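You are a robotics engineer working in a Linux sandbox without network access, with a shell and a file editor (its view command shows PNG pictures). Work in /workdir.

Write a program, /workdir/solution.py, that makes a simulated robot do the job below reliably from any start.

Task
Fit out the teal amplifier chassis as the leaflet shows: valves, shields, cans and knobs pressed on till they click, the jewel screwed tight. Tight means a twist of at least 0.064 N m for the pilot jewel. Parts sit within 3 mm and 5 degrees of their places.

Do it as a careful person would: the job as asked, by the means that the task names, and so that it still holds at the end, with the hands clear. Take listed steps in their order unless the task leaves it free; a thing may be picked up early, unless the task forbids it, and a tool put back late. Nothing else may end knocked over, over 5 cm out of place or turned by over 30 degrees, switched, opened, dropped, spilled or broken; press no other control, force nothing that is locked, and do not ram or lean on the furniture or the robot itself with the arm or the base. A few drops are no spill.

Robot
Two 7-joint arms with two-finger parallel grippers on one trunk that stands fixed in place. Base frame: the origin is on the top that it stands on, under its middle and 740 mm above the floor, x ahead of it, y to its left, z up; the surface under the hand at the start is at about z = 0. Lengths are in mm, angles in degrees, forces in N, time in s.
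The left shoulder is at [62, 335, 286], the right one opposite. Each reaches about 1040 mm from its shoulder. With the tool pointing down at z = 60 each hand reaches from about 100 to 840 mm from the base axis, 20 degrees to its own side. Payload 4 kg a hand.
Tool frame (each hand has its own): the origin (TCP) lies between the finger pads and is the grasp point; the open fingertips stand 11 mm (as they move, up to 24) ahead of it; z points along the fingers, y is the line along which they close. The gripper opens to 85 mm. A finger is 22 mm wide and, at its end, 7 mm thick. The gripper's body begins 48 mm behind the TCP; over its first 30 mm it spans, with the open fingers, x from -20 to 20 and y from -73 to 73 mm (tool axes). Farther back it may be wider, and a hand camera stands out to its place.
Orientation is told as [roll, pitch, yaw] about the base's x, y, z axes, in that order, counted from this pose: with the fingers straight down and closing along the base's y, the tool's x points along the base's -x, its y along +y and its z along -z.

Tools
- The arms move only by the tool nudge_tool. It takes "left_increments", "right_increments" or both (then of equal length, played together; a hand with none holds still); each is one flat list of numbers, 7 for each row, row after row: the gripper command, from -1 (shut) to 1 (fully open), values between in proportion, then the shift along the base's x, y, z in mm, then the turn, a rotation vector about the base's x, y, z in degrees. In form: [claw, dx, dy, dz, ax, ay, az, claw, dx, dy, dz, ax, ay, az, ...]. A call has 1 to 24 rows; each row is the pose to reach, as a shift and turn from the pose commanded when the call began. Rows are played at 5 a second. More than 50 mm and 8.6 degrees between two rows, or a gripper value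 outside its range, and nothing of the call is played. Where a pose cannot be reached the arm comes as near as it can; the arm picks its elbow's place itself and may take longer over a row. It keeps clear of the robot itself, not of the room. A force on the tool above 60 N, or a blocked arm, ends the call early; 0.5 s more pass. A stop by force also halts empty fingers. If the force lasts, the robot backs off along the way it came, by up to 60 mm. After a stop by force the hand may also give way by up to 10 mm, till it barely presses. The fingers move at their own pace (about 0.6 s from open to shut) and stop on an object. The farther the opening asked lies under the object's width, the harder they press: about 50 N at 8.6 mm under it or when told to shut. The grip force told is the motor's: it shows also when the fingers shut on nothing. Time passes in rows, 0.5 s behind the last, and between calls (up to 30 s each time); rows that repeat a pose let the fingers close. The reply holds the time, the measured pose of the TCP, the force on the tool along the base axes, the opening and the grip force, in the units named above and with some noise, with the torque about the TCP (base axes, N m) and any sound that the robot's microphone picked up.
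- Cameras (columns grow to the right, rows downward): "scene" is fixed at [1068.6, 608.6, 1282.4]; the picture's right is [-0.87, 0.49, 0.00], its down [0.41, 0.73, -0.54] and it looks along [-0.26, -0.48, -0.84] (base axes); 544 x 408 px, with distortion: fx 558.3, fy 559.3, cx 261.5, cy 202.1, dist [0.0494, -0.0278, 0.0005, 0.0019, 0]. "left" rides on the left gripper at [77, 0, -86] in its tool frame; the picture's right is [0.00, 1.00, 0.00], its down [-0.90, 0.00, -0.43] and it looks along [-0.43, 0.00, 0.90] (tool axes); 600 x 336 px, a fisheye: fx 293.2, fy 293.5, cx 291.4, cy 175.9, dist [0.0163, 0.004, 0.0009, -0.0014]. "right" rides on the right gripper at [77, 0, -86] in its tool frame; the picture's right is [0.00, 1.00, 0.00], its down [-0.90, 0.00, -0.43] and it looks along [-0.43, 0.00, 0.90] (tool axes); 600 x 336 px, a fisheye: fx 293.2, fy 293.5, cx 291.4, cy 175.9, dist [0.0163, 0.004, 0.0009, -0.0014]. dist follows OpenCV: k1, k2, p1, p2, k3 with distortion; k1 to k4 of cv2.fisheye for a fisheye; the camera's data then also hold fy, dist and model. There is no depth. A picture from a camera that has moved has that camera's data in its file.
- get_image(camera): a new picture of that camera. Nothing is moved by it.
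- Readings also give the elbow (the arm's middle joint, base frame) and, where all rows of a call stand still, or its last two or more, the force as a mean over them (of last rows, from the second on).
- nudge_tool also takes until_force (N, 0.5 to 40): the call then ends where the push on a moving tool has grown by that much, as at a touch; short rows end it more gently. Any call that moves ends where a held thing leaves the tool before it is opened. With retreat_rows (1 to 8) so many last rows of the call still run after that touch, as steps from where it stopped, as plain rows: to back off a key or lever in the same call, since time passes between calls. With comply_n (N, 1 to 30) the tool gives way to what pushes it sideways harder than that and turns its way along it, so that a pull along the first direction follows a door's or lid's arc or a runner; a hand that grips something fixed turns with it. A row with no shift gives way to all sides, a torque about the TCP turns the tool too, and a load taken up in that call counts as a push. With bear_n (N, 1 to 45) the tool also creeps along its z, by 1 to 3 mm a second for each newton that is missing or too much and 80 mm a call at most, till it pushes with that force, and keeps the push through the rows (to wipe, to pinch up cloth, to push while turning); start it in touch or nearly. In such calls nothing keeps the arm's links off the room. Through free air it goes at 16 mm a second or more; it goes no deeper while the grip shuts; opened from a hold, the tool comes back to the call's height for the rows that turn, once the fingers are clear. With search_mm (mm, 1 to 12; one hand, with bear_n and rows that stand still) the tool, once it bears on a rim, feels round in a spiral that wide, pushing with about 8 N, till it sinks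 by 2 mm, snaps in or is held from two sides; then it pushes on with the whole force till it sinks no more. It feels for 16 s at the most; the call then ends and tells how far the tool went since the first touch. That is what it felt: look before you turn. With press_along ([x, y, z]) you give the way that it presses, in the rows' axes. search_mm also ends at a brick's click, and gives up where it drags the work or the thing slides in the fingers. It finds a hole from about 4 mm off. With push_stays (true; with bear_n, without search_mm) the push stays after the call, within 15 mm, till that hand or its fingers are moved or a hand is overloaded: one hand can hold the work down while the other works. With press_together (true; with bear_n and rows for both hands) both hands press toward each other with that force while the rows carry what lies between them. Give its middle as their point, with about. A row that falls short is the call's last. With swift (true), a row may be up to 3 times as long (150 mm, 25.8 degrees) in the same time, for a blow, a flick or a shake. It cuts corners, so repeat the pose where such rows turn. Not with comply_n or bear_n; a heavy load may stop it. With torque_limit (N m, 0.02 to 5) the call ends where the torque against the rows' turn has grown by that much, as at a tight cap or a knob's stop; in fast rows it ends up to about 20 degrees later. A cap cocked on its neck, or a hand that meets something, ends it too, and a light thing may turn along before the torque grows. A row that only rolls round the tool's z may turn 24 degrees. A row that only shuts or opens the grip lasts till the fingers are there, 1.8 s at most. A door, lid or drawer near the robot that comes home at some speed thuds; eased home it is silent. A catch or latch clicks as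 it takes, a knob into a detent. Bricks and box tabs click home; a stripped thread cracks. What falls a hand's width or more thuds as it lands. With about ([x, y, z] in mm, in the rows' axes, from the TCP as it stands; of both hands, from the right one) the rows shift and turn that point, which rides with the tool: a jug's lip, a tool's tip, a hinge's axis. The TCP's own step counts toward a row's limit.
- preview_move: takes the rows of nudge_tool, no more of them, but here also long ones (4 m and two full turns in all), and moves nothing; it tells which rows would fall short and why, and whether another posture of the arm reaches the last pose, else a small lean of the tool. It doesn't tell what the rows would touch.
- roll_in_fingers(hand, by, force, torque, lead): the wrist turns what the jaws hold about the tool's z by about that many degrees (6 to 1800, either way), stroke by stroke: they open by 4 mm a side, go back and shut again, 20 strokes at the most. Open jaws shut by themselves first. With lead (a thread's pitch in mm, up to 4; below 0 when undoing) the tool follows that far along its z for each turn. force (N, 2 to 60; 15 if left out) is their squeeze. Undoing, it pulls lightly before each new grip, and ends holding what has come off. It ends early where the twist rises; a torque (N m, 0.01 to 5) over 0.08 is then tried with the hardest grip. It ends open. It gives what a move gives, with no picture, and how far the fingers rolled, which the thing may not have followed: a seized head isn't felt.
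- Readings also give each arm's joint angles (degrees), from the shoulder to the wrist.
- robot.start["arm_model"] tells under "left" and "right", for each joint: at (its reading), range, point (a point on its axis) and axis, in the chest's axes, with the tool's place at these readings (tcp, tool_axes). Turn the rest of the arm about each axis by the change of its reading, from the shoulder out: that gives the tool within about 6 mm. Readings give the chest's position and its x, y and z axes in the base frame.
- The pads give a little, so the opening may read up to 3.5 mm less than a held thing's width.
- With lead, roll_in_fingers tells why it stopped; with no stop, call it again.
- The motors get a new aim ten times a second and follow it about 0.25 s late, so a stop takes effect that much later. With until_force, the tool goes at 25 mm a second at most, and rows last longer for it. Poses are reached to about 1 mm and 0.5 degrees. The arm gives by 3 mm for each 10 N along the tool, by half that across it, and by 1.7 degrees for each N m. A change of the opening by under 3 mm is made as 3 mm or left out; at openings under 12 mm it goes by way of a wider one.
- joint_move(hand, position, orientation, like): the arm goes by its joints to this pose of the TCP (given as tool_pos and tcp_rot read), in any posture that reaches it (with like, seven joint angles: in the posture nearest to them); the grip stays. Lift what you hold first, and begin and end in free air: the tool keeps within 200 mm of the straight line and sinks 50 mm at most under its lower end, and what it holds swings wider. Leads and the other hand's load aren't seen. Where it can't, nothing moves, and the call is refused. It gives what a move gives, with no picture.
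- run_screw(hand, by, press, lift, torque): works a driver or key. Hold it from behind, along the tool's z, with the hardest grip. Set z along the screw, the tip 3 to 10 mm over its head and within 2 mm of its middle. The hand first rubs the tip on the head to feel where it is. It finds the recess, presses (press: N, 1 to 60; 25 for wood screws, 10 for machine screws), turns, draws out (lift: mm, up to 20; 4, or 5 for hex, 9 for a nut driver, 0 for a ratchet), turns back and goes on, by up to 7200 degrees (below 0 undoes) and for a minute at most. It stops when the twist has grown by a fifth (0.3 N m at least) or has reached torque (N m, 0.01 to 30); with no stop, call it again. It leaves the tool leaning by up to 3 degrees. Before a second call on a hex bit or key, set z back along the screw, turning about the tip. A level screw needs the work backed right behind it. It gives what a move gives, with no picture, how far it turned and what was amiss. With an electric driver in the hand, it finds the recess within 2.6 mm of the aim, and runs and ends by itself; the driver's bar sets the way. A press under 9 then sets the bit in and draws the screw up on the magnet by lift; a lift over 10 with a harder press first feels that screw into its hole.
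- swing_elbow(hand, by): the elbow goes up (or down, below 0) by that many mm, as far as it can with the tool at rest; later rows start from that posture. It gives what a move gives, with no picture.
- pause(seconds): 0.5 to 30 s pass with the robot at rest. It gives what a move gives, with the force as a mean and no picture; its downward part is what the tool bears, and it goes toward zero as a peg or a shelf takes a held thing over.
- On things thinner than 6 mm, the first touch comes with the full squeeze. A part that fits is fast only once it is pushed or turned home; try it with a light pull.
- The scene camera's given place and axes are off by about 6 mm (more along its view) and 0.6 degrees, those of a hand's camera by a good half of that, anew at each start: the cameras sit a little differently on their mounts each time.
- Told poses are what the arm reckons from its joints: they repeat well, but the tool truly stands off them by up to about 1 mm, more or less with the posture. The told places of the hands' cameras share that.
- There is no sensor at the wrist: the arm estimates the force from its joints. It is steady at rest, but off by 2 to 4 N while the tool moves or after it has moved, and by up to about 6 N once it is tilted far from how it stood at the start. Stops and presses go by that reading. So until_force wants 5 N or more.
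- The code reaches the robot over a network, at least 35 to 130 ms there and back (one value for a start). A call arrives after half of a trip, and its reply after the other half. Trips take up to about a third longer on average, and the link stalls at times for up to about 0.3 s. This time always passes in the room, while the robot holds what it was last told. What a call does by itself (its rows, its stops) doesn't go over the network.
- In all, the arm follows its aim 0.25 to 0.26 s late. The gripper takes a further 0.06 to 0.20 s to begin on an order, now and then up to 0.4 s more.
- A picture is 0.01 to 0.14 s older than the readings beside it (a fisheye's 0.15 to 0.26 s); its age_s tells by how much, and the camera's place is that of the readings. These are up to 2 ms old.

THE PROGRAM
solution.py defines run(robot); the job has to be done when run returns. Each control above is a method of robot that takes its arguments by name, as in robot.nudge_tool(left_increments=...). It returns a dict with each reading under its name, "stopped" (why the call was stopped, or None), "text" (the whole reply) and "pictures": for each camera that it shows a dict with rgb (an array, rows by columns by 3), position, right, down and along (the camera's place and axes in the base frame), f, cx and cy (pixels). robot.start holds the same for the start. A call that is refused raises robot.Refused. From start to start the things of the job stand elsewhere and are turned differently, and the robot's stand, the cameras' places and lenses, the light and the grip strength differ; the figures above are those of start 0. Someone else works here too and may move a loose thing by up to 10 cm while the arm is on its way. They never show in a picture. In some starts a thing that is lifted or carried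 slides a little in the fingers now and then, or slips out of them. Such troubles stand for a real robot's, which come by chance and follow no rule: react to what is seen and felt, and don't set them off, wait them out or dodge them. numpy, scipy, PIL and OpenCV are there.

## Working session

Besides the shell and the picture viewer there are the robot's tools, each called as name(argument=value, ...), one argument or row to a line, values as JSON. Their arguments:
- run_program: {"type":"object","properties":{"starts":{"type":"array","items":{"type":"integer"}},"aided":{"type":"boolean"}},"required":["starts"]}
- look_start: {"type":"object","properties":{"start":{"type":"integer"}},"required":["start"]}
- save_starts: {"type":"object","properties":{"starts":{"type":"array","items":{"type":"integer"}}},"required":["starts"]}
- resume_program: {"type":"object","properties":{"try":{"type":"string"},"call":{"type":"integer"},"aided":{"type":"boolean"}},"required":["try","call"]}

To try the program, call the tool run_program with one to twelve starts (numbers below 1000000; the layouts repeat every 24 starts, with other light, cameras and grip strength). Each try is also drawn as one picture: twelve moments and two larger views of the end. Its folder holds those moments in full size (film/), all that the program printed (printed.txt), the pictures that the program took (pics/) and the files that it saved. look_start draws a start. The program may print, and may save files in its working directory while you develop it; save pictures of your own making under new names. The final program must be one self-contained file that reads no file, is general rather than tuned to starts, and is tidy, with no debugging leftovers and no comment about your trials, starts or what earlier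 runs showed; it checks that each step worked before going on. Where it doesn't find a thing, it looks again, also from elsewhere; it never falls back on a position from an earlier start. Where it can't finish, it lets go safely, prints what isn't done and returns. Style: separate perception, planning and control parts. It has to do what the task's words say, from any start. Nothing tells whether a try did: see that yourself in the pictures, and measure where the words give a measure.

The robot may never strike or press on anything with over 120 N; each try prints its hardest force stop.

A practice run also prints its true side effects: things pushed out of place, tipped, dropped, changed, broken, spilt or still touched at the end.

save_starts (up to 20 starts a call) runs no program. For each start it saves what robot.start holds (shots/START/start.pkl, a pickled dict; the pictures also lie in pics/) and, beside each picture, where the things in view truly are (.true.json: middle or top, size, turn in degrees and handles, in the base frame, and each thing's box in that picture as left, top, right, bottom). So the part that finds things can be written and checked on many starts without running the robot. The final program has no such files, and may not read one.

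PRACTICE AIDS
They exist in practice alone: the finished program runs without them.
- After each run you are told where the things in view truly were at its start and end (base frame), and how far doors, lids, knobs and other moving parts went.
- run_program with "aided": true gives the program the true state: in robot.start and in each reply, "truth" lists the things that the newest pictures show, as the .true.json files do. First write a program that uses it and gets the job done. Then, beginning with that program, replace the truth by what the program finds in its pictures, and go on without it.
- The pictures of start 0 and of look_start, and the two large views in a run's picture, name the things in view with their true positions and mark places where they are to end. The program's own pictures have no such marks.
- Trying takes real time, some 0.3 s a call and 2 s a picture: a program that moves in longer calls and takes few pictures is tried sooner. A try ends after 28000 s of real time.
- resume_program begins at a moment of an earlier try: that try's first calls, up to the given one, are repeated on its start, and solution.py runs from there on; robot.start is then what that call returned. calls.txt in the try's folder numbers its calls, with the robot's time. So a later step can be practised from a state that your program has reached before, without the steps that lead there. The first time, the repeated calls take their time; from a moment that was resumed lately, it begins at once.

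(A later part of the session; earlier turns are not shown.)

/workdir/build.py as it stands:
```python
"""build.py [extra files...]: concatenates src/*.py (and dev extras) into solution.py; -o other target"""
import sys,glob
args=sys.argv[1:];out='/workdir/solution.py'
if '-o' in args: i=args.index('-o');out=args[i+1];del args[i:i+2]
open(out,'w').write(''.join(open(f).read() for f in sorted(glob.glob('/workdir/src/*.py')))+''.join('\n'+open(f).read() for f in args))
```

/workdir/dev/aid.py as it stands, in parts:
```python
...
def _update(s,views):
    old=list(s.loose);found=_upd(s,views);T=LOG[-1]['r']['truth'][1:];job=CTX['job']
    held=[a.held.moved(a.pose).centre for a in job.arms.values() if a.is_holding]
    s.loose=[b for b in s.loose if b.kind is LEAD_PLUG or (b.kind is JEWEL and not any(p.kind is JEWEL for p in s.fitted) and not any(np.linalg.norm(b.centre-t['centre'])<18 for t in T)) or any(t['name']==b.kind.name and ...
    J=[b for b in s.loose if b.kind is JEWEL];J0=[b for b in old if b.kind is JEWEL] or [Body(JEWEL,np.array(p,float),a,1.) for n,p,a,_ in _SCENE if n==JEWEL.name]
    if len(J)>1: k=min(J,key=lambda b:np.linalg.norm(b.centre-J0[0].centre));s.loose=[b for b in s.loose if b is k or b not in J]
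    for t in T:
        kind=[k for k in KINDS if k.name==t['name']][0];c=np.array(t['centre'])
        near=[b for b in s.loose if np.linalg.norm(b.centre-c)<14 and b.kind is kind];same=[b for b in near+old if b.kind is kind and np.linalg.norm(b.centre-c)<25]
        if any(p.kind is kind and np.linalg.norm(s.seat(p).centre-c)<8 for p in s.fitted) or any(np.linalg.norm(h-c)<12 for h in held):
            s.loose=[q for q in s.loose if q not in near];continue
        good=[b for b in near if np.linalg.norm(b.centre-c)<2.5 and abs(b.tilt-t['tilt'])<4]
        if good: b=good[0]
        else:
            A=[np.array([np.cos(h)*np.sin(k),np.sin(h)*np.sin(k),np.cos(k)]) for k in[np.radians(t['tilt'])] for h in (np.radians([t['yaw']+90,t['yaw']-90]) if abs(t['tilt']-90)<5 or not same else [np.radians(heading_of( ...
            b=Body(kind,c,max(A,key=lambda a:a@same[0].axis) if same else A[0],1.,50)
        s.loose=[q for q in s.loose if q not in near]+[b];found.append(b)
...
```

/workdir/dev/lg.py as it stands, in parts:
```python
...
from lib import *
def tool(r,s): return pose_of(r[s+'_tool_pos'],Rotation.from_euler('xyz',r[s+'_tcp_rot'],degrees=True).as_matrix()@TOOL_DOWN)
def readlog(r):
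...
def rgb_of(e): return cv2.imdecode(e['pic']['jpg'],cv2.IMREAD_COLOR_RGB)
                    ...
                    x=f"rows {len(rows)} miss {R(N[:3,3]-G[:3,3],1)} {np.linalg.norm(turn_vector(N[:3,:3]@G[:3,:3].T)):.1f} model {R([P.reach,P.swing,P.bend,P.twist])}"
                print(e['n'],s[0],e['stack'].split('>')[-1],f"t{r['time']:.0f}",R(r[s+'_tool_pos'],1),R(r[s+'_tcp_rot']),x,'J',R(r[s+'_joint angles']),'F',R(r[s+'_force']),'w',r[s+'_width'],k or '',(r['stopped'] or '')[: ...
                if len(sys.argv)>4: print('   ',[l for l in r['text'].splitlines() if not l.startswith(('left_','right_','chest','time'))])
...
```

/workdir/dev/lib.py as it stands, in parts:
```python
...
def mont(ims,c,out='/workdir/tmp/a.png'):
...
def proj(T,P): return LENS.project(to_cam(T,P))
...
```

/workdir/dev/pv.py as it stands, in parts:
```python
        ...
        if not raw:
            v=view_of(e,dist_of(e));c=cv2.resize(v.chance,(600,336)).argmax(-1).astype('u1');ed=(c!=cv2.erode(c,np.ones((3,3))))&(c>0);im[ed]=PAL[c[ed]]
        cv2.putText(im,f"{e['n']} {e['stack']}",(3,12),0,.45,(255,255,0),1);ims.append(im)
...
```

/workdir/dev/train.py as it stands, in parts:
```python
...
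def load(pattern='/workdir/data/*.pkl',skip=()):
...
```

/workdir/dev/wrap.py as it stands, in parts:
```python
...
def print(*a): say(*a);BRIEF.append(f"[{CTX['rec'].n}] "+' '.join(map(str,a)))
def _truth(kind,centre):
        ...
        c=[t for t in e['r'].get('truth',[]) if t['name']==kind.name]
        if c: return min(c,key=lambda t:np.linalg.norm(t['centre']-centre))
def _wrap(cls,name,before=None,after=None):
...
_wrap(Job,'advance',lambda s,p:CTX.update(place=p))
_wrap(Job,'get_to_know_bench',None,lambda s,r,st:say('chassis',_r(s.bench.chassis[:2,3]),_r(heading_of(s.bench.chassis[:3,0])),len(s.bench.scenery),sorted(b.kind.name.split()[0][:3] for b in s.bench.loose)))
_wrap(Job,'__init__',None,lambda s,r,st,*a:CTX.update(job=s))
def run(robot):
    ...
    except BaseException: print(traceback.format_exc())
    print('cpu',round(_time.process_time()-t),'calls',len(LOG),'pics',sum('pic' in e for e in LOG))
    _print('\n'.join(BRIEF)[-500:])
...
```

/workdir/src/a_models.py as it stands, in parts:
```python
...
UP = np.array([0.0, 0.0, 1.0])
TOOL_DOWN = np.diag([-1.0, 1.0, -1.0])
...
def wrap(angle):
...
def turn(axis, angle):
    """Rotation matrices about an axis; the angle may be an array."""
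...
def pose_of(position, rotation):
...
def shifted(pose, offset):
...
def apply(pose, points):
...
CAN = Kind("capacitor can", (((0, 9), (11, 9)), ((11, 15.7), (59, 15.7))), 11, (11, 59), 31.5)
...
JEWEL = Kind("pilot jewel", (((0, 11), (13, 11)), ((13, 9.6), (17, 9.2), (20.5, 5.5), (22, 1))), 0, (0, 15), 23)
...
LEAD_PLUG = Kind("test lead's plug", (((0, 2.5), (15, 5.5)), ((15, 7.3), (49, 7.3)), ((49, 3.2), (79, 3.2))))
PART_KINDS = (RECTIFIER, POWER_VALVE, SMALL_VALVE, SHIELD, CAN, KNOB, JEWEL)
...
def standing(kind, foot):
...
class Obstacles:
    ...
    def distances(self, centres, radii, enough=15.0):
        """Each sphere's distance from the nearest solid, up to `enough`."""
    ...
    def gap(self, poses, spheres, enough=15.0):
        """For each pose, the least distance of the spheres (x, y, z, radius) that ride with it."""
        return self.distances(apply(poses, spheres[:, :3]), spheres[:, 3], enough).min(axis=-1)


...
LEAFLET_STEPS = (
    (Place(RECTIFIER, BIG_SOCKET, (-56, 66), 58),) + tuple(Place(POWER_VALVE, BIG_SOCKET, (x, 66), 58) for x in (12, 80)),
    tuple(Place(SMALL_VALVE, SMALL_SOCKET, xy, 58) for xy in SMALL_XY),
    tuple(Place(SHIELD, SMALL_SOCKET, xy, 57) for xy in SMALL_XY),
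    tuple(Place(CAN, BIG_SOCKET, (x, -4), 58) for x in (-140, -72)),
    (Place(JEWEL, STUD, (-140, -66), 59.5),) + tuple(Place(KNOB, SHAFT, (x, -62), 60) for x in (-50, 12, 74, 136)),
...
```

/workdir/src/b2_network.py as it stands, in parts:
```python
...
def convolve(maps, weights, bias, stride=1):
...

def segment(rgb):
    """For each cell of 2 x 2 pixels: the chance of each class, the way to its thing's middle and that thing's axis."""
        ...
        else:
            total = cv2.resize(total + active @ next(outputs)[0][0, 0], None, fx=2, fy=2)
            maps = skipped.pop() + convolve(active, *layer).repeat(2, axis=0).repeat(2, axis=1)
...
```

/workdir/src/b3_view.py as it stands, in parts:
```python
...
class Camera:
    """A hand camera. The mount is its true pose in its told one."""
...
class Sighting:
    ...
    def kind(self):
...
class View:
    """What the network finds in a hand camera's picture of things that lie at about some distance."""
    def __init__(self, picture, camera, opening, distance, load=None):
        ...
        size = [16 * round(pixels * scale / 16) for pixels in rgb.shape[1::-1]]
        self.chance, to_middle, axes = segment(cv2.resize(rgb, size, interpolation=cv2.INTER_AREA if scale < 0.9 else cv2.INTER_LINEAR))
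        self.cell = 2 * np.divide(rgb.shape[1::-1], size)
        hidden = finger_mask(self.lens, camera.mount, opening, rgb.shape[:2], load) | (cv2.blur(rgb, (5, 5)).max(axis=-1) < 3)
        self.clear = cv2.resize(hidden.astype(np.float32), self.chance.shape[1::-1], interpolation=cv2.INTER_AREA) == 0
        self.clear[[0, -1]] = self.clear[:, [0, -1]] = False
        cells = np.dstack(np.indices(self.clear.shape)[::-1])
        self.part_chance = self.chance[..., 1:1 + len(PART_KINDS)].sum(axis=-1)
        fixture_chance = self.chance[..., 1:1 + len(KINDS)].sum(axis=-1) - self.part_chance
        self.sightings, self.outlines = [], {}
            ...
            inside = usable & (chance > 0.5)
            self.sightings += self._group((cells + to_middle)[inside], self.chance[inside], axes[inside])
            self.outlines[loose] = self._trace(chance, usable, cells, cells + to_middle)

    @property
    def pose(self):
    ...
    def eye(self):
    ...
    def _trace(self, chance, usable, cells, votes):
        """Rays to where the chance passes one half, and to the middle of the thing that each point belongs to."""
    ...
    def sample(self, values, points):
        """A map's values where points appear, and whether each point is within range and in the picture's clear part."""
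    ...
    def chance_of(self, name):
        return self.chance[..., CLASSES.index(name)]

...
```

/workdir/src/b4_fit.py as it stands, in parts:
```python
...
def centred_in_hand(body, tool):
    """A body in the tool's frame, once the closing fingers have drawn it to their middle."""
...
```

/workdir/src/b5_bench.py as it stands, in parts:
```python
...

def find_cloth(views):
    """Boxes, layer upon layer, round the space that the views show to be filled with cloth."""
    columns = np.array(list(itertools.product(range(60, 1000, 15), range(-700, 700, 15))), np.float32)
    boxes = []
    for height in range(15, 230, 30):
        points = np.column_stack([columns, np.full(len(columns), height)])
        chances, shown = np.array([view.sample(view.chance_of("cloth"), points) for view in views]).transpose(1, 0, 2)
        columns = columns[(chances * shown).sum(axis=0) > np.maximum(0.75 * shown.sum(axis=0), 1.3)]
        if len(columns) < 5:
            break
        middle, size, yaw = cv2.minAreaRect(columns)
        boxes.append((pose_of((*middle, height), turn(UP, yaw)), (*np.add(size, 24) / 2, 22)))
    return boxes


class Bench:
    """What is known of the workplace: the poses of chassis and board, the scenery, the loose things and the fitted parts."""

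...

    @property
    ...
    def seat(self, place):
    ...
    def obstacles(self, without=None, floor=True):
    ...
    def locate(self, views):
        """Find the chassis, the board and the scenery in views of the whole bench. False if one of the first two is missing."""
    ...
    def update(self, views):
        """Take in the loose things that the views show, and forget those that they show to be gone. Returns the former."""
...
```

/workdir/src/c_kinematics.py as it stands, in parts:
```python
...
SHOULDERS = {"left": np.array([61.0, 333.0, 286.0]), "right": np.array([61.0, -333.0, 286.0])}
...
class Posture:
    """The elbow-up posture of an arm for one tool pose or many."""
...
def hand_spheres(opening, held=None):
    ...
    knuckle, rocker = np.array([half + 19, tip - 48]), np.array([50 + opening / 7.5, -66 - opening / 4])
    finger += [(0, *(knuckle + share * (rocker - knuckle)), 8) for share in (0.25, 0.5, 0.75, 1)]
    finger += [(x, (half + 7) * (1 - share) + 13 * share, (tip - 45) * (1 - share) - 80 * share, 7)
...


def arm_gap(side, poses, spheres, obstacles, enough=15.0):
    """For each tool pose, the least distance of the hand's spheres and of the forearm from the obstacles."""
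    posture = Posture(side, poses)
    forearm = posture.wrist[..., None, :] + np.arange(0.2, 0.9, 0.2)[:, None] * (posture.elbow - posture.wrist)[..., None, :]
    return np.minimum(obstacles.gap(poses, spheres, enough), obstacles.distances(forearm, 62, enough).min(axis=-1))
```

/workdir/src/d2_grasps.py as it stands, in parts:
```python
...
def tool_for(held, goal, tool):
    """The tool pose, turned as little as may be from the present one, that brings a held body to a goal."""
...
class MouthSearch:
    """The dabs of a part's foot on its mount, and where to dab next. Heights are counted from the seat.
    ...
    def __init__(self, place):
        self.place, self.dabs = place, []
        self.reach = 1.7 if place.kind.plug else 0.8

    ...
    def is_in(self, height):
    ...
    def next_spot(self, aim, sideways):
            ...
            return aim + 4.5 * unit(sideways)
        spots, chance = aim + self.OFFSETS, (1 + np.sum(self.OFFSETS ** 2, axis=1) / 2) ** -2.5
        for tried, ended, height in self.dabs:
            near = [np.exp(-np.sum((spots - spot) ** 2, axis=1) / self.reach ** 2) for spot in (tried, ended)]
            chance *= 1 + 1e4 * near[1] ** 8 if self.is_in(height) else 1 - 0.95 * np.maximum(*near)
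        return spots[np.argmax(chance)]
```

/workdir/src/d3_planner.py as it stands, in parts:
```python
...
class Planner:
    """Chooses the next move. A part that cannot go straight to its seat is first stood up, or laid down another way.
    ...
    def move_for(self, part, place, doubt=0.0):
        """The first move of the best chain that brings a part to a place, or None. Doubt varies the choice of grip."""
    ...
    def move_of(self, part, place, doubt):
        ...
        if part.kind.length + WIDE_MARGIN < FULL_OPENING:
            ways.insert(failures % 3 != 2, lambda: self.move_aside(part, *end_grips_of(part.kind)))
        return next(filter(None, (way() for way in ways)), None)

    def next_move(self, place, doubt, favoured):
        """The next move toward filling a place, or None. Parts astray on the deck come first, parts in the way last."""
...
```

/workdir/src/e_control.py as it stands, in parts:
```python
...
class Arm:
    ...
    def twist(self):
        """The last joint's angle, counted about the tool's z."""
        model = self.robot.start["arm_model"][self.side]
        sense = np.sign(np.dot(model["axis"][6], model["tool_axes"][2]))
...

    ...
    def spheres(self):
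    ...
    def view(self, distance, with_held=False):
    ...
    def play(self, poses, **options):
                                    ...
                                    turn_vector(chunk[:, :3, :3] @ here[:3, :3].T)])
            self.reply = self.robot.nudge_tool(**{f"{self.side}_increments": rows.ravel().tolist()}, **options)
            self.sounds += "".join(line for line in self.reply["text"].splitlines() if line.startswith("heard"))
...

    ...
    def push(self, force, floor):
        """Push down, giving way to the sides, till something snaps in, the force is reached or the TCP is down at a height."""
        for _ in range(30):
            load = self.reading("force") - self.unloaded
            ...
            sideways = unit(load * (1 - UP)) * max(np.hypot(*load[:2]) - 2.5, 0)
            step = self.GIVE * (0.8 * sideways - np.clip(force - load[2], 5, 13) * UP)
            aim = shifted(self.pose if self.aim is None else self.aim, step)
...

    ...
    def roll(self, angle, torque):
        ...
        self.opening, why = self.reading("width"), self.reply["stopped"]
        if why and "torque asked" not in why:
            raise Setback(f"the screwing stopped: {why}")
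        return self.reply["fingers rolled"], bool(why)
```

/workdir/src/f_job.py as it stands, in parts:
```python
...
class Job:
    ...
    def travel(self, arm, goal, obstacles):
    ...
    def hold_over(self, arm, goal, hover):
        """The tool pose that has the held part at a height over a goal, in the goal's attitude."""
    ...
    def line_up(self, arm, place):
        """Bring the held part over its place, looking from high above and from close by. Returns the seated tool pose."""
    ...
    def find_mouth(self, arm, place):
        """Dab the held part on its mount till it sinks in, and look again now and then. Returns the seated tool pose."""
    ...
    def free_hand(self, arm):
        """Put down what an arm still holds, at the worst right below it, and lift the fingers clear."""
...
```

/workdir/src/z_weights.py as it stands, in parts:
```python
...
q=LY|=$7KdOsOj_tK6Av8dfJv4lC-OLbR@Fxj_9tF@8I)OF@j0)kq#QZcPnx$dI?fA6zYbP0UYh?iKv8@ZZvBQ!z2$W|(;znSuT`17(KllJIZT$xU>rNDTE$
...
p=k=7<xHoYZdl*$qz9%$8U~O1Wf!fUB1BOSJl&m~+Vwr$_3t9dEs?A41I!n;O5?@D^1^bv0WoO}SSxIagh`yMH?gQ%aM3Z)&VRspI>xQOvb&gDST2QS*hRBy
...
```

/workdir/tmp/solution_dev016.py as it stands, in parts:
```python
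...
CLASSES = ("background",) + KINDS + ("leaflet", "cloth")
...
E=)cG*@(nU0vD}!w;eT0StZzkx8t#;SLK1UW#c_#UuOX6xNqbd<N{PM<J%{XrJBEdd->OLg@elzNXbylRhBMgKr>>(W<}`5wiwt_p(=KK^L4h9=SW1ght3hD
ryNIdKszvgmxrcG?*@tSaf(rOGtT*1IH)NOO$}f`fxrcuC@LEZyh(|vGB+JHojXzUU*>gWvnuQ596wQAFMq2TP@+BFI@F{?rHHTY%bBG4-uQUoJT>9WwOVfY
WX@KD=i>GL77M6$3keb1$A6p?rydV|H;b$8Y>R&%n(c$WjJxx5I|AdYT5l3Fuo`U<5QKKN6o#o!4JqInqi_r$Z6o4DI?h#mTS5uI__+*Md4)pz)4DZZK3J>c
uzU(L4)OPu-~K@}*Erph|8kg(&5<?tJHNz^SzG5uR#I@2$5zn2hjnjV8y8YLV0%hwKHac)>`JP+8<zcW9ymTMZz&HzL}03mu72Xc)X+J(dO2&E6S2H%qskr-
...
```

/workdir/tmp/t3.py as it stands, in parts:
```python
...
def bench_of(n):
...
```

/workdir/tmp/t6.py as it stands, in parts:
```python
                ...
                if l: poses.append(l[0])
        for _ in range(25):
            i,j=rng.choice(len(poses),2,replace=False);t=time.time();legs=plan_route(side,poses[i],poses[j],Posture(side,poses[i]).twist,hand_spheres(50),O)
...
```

View /workdir/tmp/a.png

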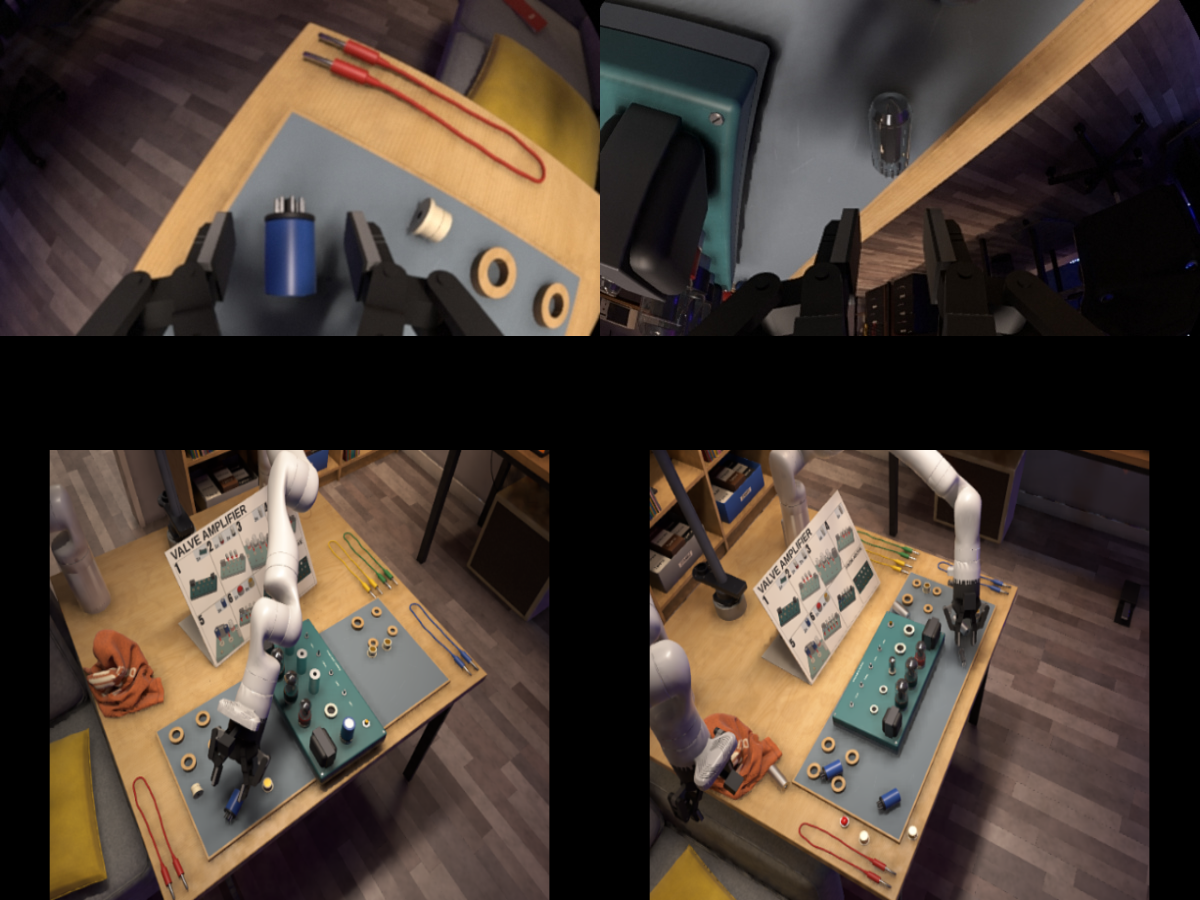

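```bash
cd /workdir
cat > tmp/ed.py <<'E'
def sub(f,a,b):
    f=f if '/' in f else '/workdir/src/'+f
    s=open(f).read();assert s.count(a)==1,(f,a,s.count(a));open(f,'w').write(s.replace(a,b))
def between(f,a,b,new):
    f=f if '/' in f else '/workdir/src/'+f
    s=open(f).read();assert s.count(a)==1,(f,a,s.count(a));i=s.index(a);j=s.index(b,i+1) if b else len(s);open(f,'w').write(s[:i]+new+s[j:])
E
cd tmp && python3 - <<'E'
from ed import *
sub('d3_planner.py','ways.insert(failures % 3 != 2,','ways.insert(0 if failures % 3 == 2 else 1,')
sub('a_models.py','''        return self.distances(apply(poses, spheres[:, :3]), spheres[:, 3], enough).min(axis=-1)''','''        batches = np.array_split(poses.reshape(-1, 4, 4), poses.size // 20000 + 1)
        gaps = [self.distances(apply(batch, spheres[:, :3]), spheres[:, 3], enough).min(axis=-1) for batch in batches]
        return np.concatenate(gaps).reshape(poses.shape[:-2])''')
sub('c_kinematics.py','''    finger += [(0, *(knuckle + share * (rocker - knuckle)), 8) for share in (0.25, 0.5, 0.75, 1)]''','''    finger += [(x, *(knuckle + share * (rocker - knuckle)), 8 + 2 * share) for x in (-6, 6) for share in (0.25, 0.5, 0.75, 1)]''')
between('c_kinematics.py','def arm_gap',None,'''def arm_gap(side, poses, spheres, obstacles, enough=15.0):
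    """For each tool pose, the least distance of the hand's spheres and of the arm from the obstacles."""
    posture = Posture(side, poses)
    gaps = [obstacles.gap(poses, spheres, enough)]
    for end, radius in ((posture.wrist, 62), (SHOULDERS[side], 78)):
        limb = posture.elbow[..., None, :] + np.arange(0, 0.81, 0.1)[:, None] * (end - posture.elbow)[..., None, :]
        gaps.append(obstacles.distances(limb, radius, enough).min(axis=-1))
    return np.min(gaps, axis=0)
''')
between('b4_fit.py','def find_cloth',None,'''def find_cloth(views):
    """Boxes, strip by strip and layer upon layer, round the space that the views show to be filled with cloth."""
    columns = np.array(list(itertools.product(range(60, 1000, 10), range(-700, 700, 10))), np.float32)
    boxes = []
    for height in range(15, 230, 30):
        points = np.column_stack([columns, np.full(len(columns), height)])
        chances, shown = np.array([view.sample(view.chance_of("cloth"), points) for view in views]).transpose(1, 0, 2)
        columns = columns[(chances * shown).sum(axis=0) > np.maximum(0.75 * shown.sum(axis=0), 1.3)]
        for strip in np.unique(columns[:, 0] // 20):
            members = columns[columns[:, 0] // 20 == strip]
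            low, high = members.min(axis=0), members.max(axis=0)
            boxes.append((pose_of((*(low + high) / 2, height), np.eye(3)), (*(high - low) / 2 + 9, 22)))
    return boxes
''')
sub('b3_view.py','''            self.outlines[loose] = self._trace(chance, usable, cells, cells + to_middle)
''','''            self.outlines[loose] = self._trace(chance, usable, cells, cells + to_middle)
        self.percent = np.round(100 * chances).astype(np.uint8)
''')
s=open('/workdir/src/b3_view.py').read()
s=s.replace('self.chance, to_middle, axes = segment','chances, to_middle, axes = segment').replace('self.chance.shape[1::-1]','chances.shape[1::-1]').replace('self.part_chance = self.chance[','self.part_chance = chances[').replace('fixture_chance = self.chance[','fixture_chance = chances[').replace('self.chance[inside]','chances[inside]').replace('return self.chance[..., CLASSES.index(name)]','return self.percent[..., CLASSES.index(name)] / np.float32(100)')
open('/workdir/src/b3_view.py','w').write(s)
sub('/workdir/dev/pv.py','cv2.resize(v.chance,','cv2.resize(v.percent,')
sub('d2_grasps.py','self.reach = 1.7 if place.kind.plug else 0.8','self.reach = 1.0 if place.kind is CAN else 1.6 if place.kind.plug else 0.8')
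sub('d2_grasps.py','(1 + np.sum(self.OFFSETS ** 2, axis=1) / 2) ** -2.5','(1 + np.sum(self.OFFSETS ** 2, axis=1) / 5) ** -3')
sub('d2_grasps.py','''            near = [np.exp(-np.sum((spots - spot) ** 2, axis=1) / self.reach ** 2) for spot in (tried, ended)]
            chance *= 1 + 1e4 * near[1] ** 8 if self.is_in(height) else 1 - 0.95 * np.maximum(*near)
''','''            away = np.linalg.norm(spots - np.array([tried, ended])[:, None], axis=-1) / self.reach
            chance *= 1 + 1e4 * np.exp(-8 * away[1] ** 2) if self.is_in(height) else 1 - 0.95 * np.exp(-away.min(axis=0) ** 4)
''')
sub('e_control.py','np.clip(force - load[2], 5, 13)','np.clip(force - load[2] + 2, 7, 14)')
sub('e_control.py','for _ in range(30):','for _ in range(25):')
sub('/workdir/dev/aid.py',"T=LOG[-1]['r']['truth'][1:];","T=[t for t in LOG[-1]['r']['truth'] if t['name'] in [k.name for k in PART_KINDS]];")
sub('/workdir/dev/aid.py',"(b.kind is JEWEL and not any(p.kind is JEWEL for p in s.fitted) and not any(np.linalg.norm(b.centre-t['centre'])<18 for t in T))","(b.kind is JEWEL and not any(p.kind is JEWEL for p in s.fitted) and not any(np.linalg.norm(b.centre-t['centre'])<18 or t['name']==JEWEL.name for t in T))")
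sub('/workdir/dev/wrap.py',"        if c: return min(c,key=lambda t:np.linalg.norm(t['centre']-centre))","        c=[t for t in c if np.linalg.norm(t['centre']-centre)<130]\n        if c: return min(c,key=lambda t:np.linalg.norm(t['centre']-centre))")
sub('/workdir/dev/wrap.py',"sorted(b.kind.name.split()[0][:3] for b in s.bench.loose)))","s.bench.part_count))")
sub('/workdir/dev/wrap.py',"'pics',sum('pic' in e for e in LOG))","'pics',sum('pic' in e for e in LOG),'MB',__import__('resource').getrusage(0).ru_maxrss//1000)")
E
cat > mock.py <<'E'
from t3 import *
class Fake:
    class Refused(Exception): pass
    def __init__(s):
        s.T={k:pose_of((480,y,310),turn(UP,180)@TOOL_DOWN) for k,y in(('left',560),('right',-560))};s.w={k:85. for k in s.T};s.floor=-99;s.grip=0;s.rolled=0;s.n=0;s.click=99
        s.start=s.rep();s.start['arm_model']={k:dict(axis=[[0,0,1]]*7,tool_axes=np.eye(3)) for k in s.T}
    def rep(s):
        r=dict(stopped=None,text='');s.n+=1
        for k,T in s.T.items():
            F=max(s.floor-T[2,3],0)*2;T=shifted(T,UP*F/2);P=Posture(k,T)
            if F>s.click: r['text']='heard: snap'
            r.update({k+'_tool_pos':T[:3,3],k+'_tcp_rot':Rotation.from_matrix(T[:3,:3]@TOOL_DOWN).as_euler('xyz',degrees=True),k+'_force':[0,0,F],k+'_width':max(s.w[k],s.grip),k+'_joint angles':[0]*6+[float(P.twist)],k+'_elbow':P.elbow})
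        return r
    def nudge_tool(s,**k):
        for side in s.T:
            if side+'_increments' in k:
                row=k[side+'_increments'][-7:];T=s.T[side];s.T[side]=pose_of(T[:3,3]+row[1:4],Rotation.from_rotvec(row[4:],degrees=True).as_matrix()@T[:3,:3]);s.w[side]=(row[0]+1)*42.5
        return s.rep()
    def roll_in_fingers(s,**k):
        s.rolled+=k['by'];r=s.rep();r['fingers rolled']=k['by'];r['stopped']='torque asked' if s.rolled>1000 else None;return r
for n in (0,2,16):
  for place in (LEAFLET_STEPS[3][0],LEAFLET_STEPS[4][0],LEAFLET_STEPS[4][1]):
    R=Fake();J=Job(R);b=bench_of(n);J.bench=b;J.planner=Planner(b);b.fitted=[p for st in LEAFLET_STEPS[:3] for p in st]+([] if place.kind is CAN else list(LEAFLET_STEPS[3]))
    b.loose=[q for q in b.loose if q.kind is LEAD_PLUG];part=standing(place.kind,apply(b.board,[(0,250,12)])[0]);b.loose.append(part)
    m=J.planner.next_move(place,0,[]);arm=J.arms[m.side];R.T[m.side]=shifted(m.grasp,UP*100);R.grip=place.kind.width;arm.reply=R.rep();arm.opening=0;arm.held=centred_in_hand(part,m.grasp);b.loose.remove(part)
    J.line_up=lambda a,p:(J.travel(a,J.hold_over(a,b.seat(p),22),b.obstacles()),tool_for(a.held,b.seat(p),a.pose))[1]
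    se=J.line_up(arm,place);R.floor=se[2,3]+place.rim
    try: J.find_mouth(arm,place)
    except Setback as e: print(n,place.kind.name,'rim:',e,R.n)
    R.floor=se[2,3]+2
    try:
        if place.kind is not CAN: se=J.find_mouth(arm,place)
        R.floor=-99 if place.kind is JEWEL else R.floor
        (J.screw_on if place.kind is JEWEL else J.press_on)(arm,place,se);print('  ok',R.n,R.rolled)
    except Setback as e: print('  ',e,R.n)
    R.floor=-99;arm.held=centred_in_hand(part,m.grasp);R.w[arm.side]=0;arm.reply=R.rep();J.check_held=lambda a:None;J.free_hand(arm);print('  freed',b.loose[-1].centre.round())
s=MouthSearch(LEAFLET_STEPS[2][0])
for i in range(12): p=s.next_spot(np.zeros(2),np.array([1,0]));s.dabs.append((p,p,8));print(p,end='')
E
python3 mock.py
```

```text
0 capacitor can rim: the part did not find the mouth of its mount 153
   the part did not click 179
  freed [444. -11.  89.]
0 pilot jewel rim: the part did not find the mouth of its mount 48
  ok 88 1170.0
  freed [ 730. -510.    7.]
0 control knob rim: the part did not find the mouth of its mount 48
   the part did not click 71
  freed [545. -46.  72.]
2 capacitor can rim: the part did not find the mouth of its mount 154
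   the part did not click 179
  freed [735. 240.  36.]
2 pilot jewel rim: the part did not find the mouth of its mount 48
  ok 149 1032.0
  freed [ 830. -410.    7.]
2 control knob rim: the part did not find the mouth of its mount 48
   the part did not click 69
  freed [690. 240.  16.]
16 capacitor can rim: the part did not find the mouth of its mount 154
   the part did not click 178
  freed [675. 225.  36.]
16 pilot jewel rim: the part did not find the mouth of its mount 48
  ok 98 1080.0
  freed [ 830. -410.    7.]
16 control knob rim: the part did not find the mouth of its mount 48
   the part did not click 69
  freed [690. 225.  16.]
[0. 0.][-0.8  0. ][ 0.8 -0.2][0.2 0.8][-0.2 -1. ][-0.8  1. ][1.2 0.5][ 0.8 -1.2][-1.2 -0.8][0.5 1.5][-1.5  0.5][ 1.5 -0.5]Traceback (most recent call last):
  File "<stdin>", line 16, in <module>
  File "/workdir/tmp/ed.py", line 6, in between
    s=open(f).read();assert s.count(a)==1,(f,a,s.count(a));i=s.index(a);j=s.index(b,i+1) if b else len(s);open(f,'w').write(s[:i]+new+s[j:])
                            ^^^^^^^^^^^^^
AssertionError: ('/workdir/src/b4_fit.py', 'def find_cloth', 0)
```

```bash
cd /workdir && export OPENBLAS_NUM_THREADS=1 && cat > tmp/planall.sh <<'E'
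cd /workdir; export OPENBLAS_NUM_THREADS=1
(timeout 560 python3 tmp/t3.py $(seq 0 11) > tmp/plan_a.txt & timeout 560 python3 tmp/t3.py $(seq 12 23) > tmp/plan_b.txt; wait); cat tmp/plan_a.txt tmp/plan_b.txt | python3 -c "
import sys,re
for l in sys.stdin:
    if l[0]=='[': continue
    w=l.split(' ',2);items=re.findall(r'[a-z]{3}:.*?(?= [a-z]{3}:|$)',w[2].strip())
    bad=[i for i in items if 'FAIL' in i or min(map(int,re.findall(r'\((-?\d+)\)',i)))<4 or i.count('(')>2]
    print(w[0],w[1],'moves',sum(i.count('(') for i in items),' '.join(bad))
"
E
bash tmp/planall.sh
```

```text
0 23 moves 23 con:l48/45(3)Ul15/15(13)
1 18 moves 20 
2 16 moves 23 sma:l0/90(1)Ll0/90(5)Ll30/60(9)
3 11 moves 19 
4 16 moves 21 
5 15 moves 23 sma:l0/90(1)Ll15/75(5)Ll30/60(9)
6 13 moves 21 sma:l0/90(1)Ll15/75(5)Ll30/60(9)
7 12 moves 23 
8 18 moves 24 
9 20 moves 25 
10 14 moves 21 
11 13 moves 22 
12 17 moves 22 pil:r0/90(1)Lr0/90(5)Lr30/60(9)
13 20 moves 21 
14 16 moves 21 rec:r34/60(3)
15 15 moves 20 
16 14 moves 21 
17 18 moves 22 
18 18 moves 21 val:l33/60(3)
19 11 moves 21 
20 14 moves 19 
21 14 moves 22 pow:r15/90(3)Lr45/45(11) cap:r30/90(1)Lr33/60(4)
22 13 moves 21 
23 19 moves 23 
```

```bash
cd /workdir/tmp && python3 - <<'E'
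from ed import *
between('b5_bench.py','def find_cloth','class Bench','''def find_cloth(views):
    """Boxes, strip by strip and layer upon layer, round the space that the views show to be filled with cloth."""
    columns = np.array(list(itertools.product(range(60, 1000, 10), range(-700, 700, 10))), np.float32)
    boxes = []
    for height in range(15, 230, 30):
        points = np.column_stack([columns, np.full(len(columns), height)])
        chances, shown = np.array([view.sample(view.chance_of("cloth"), points) for view in views]).transpose(1, 0, 2)
        columns = columns[(chances * shown).sum(axis=0) > np.maximum(0.75 * shown.sum(axis=0), 1.3)]
        for strip in np.unique(columns[:, 0] // 20):
            members = columns[columns[:, 0] // 20 == strip]
            low, high = members.min(axis=0), members.max(axis=0)
            boxes.append((pose_of((*(low + high) / 2, height), np.eye(3)), (*(high - low) / 2 + 9, 22)))
    return boxes


''')
sub('b3_view.py','''            self.outlines[loose] = self._trace(chance, usable, cells, cells + to_middle)
''','''            self.outlines[loose] = self._trace(chance, usable, cells, cells + to_middle)
        self.percent = np.round(100 * chances).astype(np.uint8)
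''')
s=open('/workdir/src/b3_view.py').read()
s=s.replace('self.chance, to_middle, axes = segment','chances, to_middle, axes = segment').replace('self.chance.shape[1::-1]','chances.shape[1::-1]').replace('self.part_chance = self.chance[','self.part_chance = chances[').replace('fixture_chance = self.chance[','fixture_chance = chances[').replace('self.chance[inside]','chances[inside]').replace('return self.chance[..., CLASSES.index(name)]','return self.percent[..., CLASSES.index(name)] / np.float32(100)')
open('/workdir/src/b3_view.py','w').write(s)
sub('/workdir/dev/pv.py','cv2.resize(v.chance,','cv2.resize(v.percent,')
sub('d2_grasps.py','self.reach = 1.7 if place.kind.plug else 0.8','self.reach = 1.0 if place.kind is CAN else 1.6 if place.kind.plug else 0.8')
sub('d2_grasps.py','(1 + np.sum(self.OFFSETS ** 2, axis=1) / 2) ** -2.5','(1 + np.sum(self.OFFSETS ** 2, axis=1) / 5) ** -3')
sub('d2_grasps.py','''            near = [np.exp(-np.sum((spots - spot) ** 2, axis=1) / self.reach ** 2) for spot in (tried, ended)]
            chance *= 1 + 1e4 * near[1] ** 8 if self.is_in(height) else 1 - 0.95 * np.maximum(*near)
''','''            away = np.linalg.norm(spots - np.array([tried, ended])[:, None], axis=-1) / self.reach
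            chance *= 1 + 1e4 * np.exp(-8 * away[1] ** 2) if self.is_in(height) else 1 - 0.95 * np.exp(-away.min(axis=0) ** 4)
''')
sub('e_control.py','np.clip(force - load[2], 5, 13)','np.clip(force - load[2] + 2, 7, 14)')
sub('e_control.py','for _ in range(30):','for _ in range(25):')
sub('/workdir/dev/aid.py',"T=LOG[-1]['r']['truth'][1:];","T=[t for t in LOG[-1]['r']['truth'] if t['name'] in [k.name for k in PART_KINDS]];")
sub('/workdir/dev/aid.py',"(b.kind is JEWEL and not any(p.kind is JEWEL for p in s.fitted) and not any(np.linalg.norm(b.centre-t['centre'])<18 for t in T))","(b.kind is JEWEL and not any(p.kind is JEWEL for p in s.fitted) and not any(np.linalg.norm(b.centre-t['centre'])<18 or t['name']==JEWEL.name for t in T))")
sub('/workdir/dev/wrap.py',"        if c: return min(c,key=lambda t:np.linalg.norm(t['centre']-centre))","        c=[t for t in c if np.linalg.norm(t['centre']-centre)<130]\n        if c: return min(c,key=lambda t:np.linalg.norm(t['centre']-centre))")
sub('/workdir/dev/wrap.py',"sorted(b.kind.name.split()[0][:3] for b in s.bench.loose)))","s.bench.part_count))")
sub('/workdir/dev/wrap.py',"'pics',sum('pic' in e for e in LOG))","'pics',sum('pic' in e for e in LOG),'MB',__import__('resource').getrusage(0).ru_maxrss//1000)")
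E
grep -n "self.chance" ../src/b*.py; python3 mock.py | tail -5; cat > t8.py <<'E'
import sys;sys.path.insert(0,'/workdir/dev')
from pv import *
import resource
D=readlog(sys.argv[1]);E=[e for e in D['log'] if 'pic' in e];M={e['side']:e['mount'] for e in E}
V=[View(dict(e['pic'],rgb=rgb_of(e)),Camera(M[e['side']]),e['width'],385) for e in E[:24]];print(resource.getrusage(0).ru_maxrss//1000)
b=Bench();t=time.time();b.locate(V);print(time.time()-t,resource.getrusage(0).ru_maxrss//1000);b.update(V);print(len(b.scenery),resource.getrusage(0).ru_maxrss//1000)
P=Planner(b)
for st in LEAFLET_STEPS:
  for p in b.loose:
    if p.kind is st[0].kind: t=time.time();m=P.move_for(p,st[0]);print(p.kind.name,p.centre.round(),m and round(m.merit,1),round(time.time()-t,1))
print(resource.getrusage(0).ru_maxrss//1000)
ims=[]
for e,v in list(zip(E,V))[-7:-1]:
    im=rgb_of(e).copy()
    for p,h in b.scenery[1:]:
        q=apply(p,np.array([[-1,-1,0],[1,-1,0],[1,1,0],[-1,1,0]])*h);cv2.polylines(im,[proj(v.pose,q).astype('i4')],True,(0,255,int(p[2,3]*1.7)))
    ims.append(im)
mont(ims[2:],2)
E
python3 t8.py 026_start26
```

```text
  freed [ 830. -410.    7.]
16 control knob rim: the part did not find the mouth of its mount 45
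   the part did not click 65
  freed [690. 225.  16.]
[0. 0.][-1.  0.][1. 0.][ 0. -1.][0. 1.][-1. -1.][-1.  1.][ 1. -1.][1. 1.][-2.  -0.2][-0.2 -2. ][-0.2  2. ]349
5.098341226577759 349
54 349
rectifier valve [ 473. -108.   16.] 5.1 0.9
small valve [541. 397.  22.] 8.6 0.2
small valve [605. 260.  22.] 8.3 0.2
small valve [674. 452.  13.] 5.3 0.7
valve shield [ 500. -289.   11.] 5.6 1.1
valve shield [797. 429.  23.] 5.2 0.7
valve shield [546. 498.  13.] 6.8 0.6
capacitor can [ 642. -235.   28.] 6.2 1.0
capacitor can [ 806. -254.   28.] 5.4 0.8
pilot jewel [ 679. -141.   23.] 10.4 0.1
349
```

View /workdir/tmp/a.png

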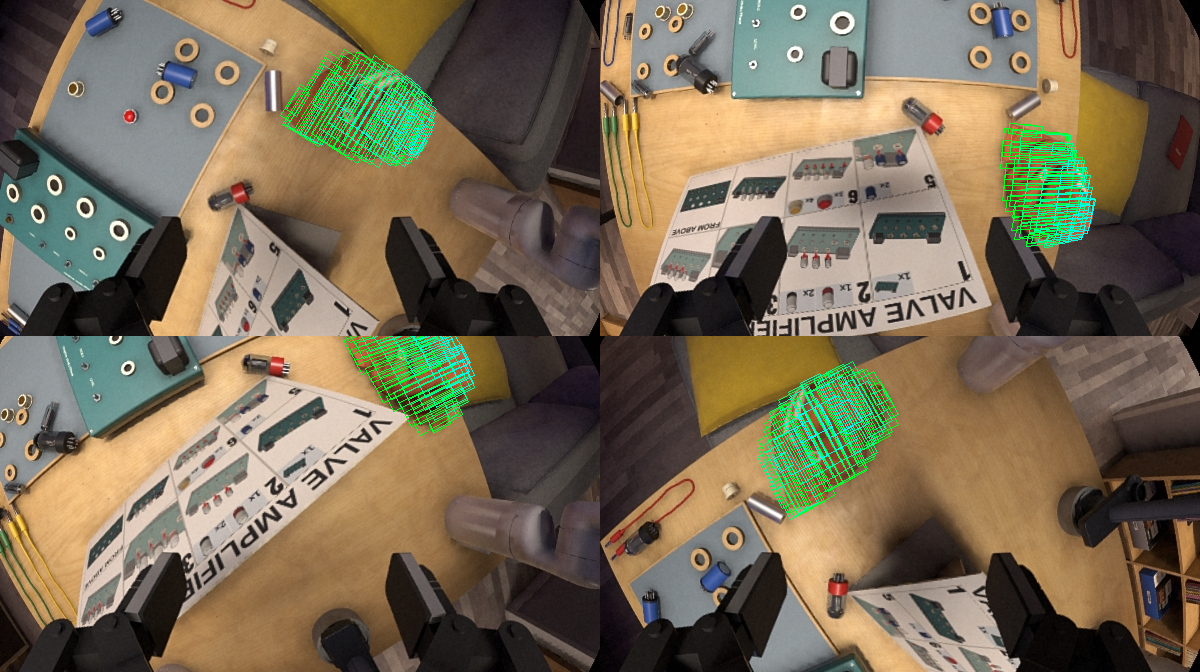

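```bash
cd /workdir/tmp && python3 - <<'E'
from ed import *
sub('b2_network.py','''def segment(rgb):''','''def read_out(fields):
    """Output fields, each in four quarter turns, as plain levels and, from the last two, the two parts of two arrows."""
    fields = fields.reshape(*fields.shape[:-1], -1, 4)
    arrows = (fields[..., -2:, [0, 3]] - fields[..., -2:, [2, 1]]) / 2
    return np.concatenate([fields[..., :-2, :].mean(axis=-1), arrows[..., 0, :], arrows[..., 1, :]], axis=-1)


def segment(rgb):''')
between('b2_network.py','            total = cv2.resize(total + active',None,'''            total = cv2.resize(total + active @ read_out(next(outputs)[0][0, 0]), None, fx=2, fy=2)
            maps = skipped.pop() + convolve(active, *layer).repeat(2, axis=0).repeat(2, axis=1)
    weights, bias = next(outputs)
    total += np.maximum(maps, 0) @ read_out(weights[0, 0]) + read_out(bias)
    odds = np.exp(total[..., :-5] - total[..., :-5].max(axis=-1, keepdims=True))
    return odds / odds.sum(axis=-1, keepdims=True), total[..., -4:-2] * 8, total[..., [-2, -1, -5]]
''')
E
python3 t8.py 026_start26 | tr '\n' ' '; cd .. && python3 build.py dev/wrap.py dev/aid.py; (nohup sh -c 'while true; do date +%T; free -m | grep Mem; uptime; sleep 120; done' > tmp/top.txt 2>&1 &)
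```

```text
294 5.702110290527344 294 54 294 rectifier valve [ 473. -108.   16.] 5.1 1.0 small valve [541. 397.  22.] 8.6 0.2 small valve [605. 260.  22.] 8.3 0.2 small valve [674. 452.  13.] 5.3 0.8 valve shield [ 500. -289.   11.] 5.6 1.2 valve shield [797. 429.  23.] 5.2 0.7 valve shield [546. 498.  13.] 6.8 0.7 capacitor can [ 642. -235.   28.] 6.2 1.1 capacitor can [ 806. -254.   28.] 5.4 0.9 pilot jewel [ 679. -141.   23.] 10.4 0.1 294 
```

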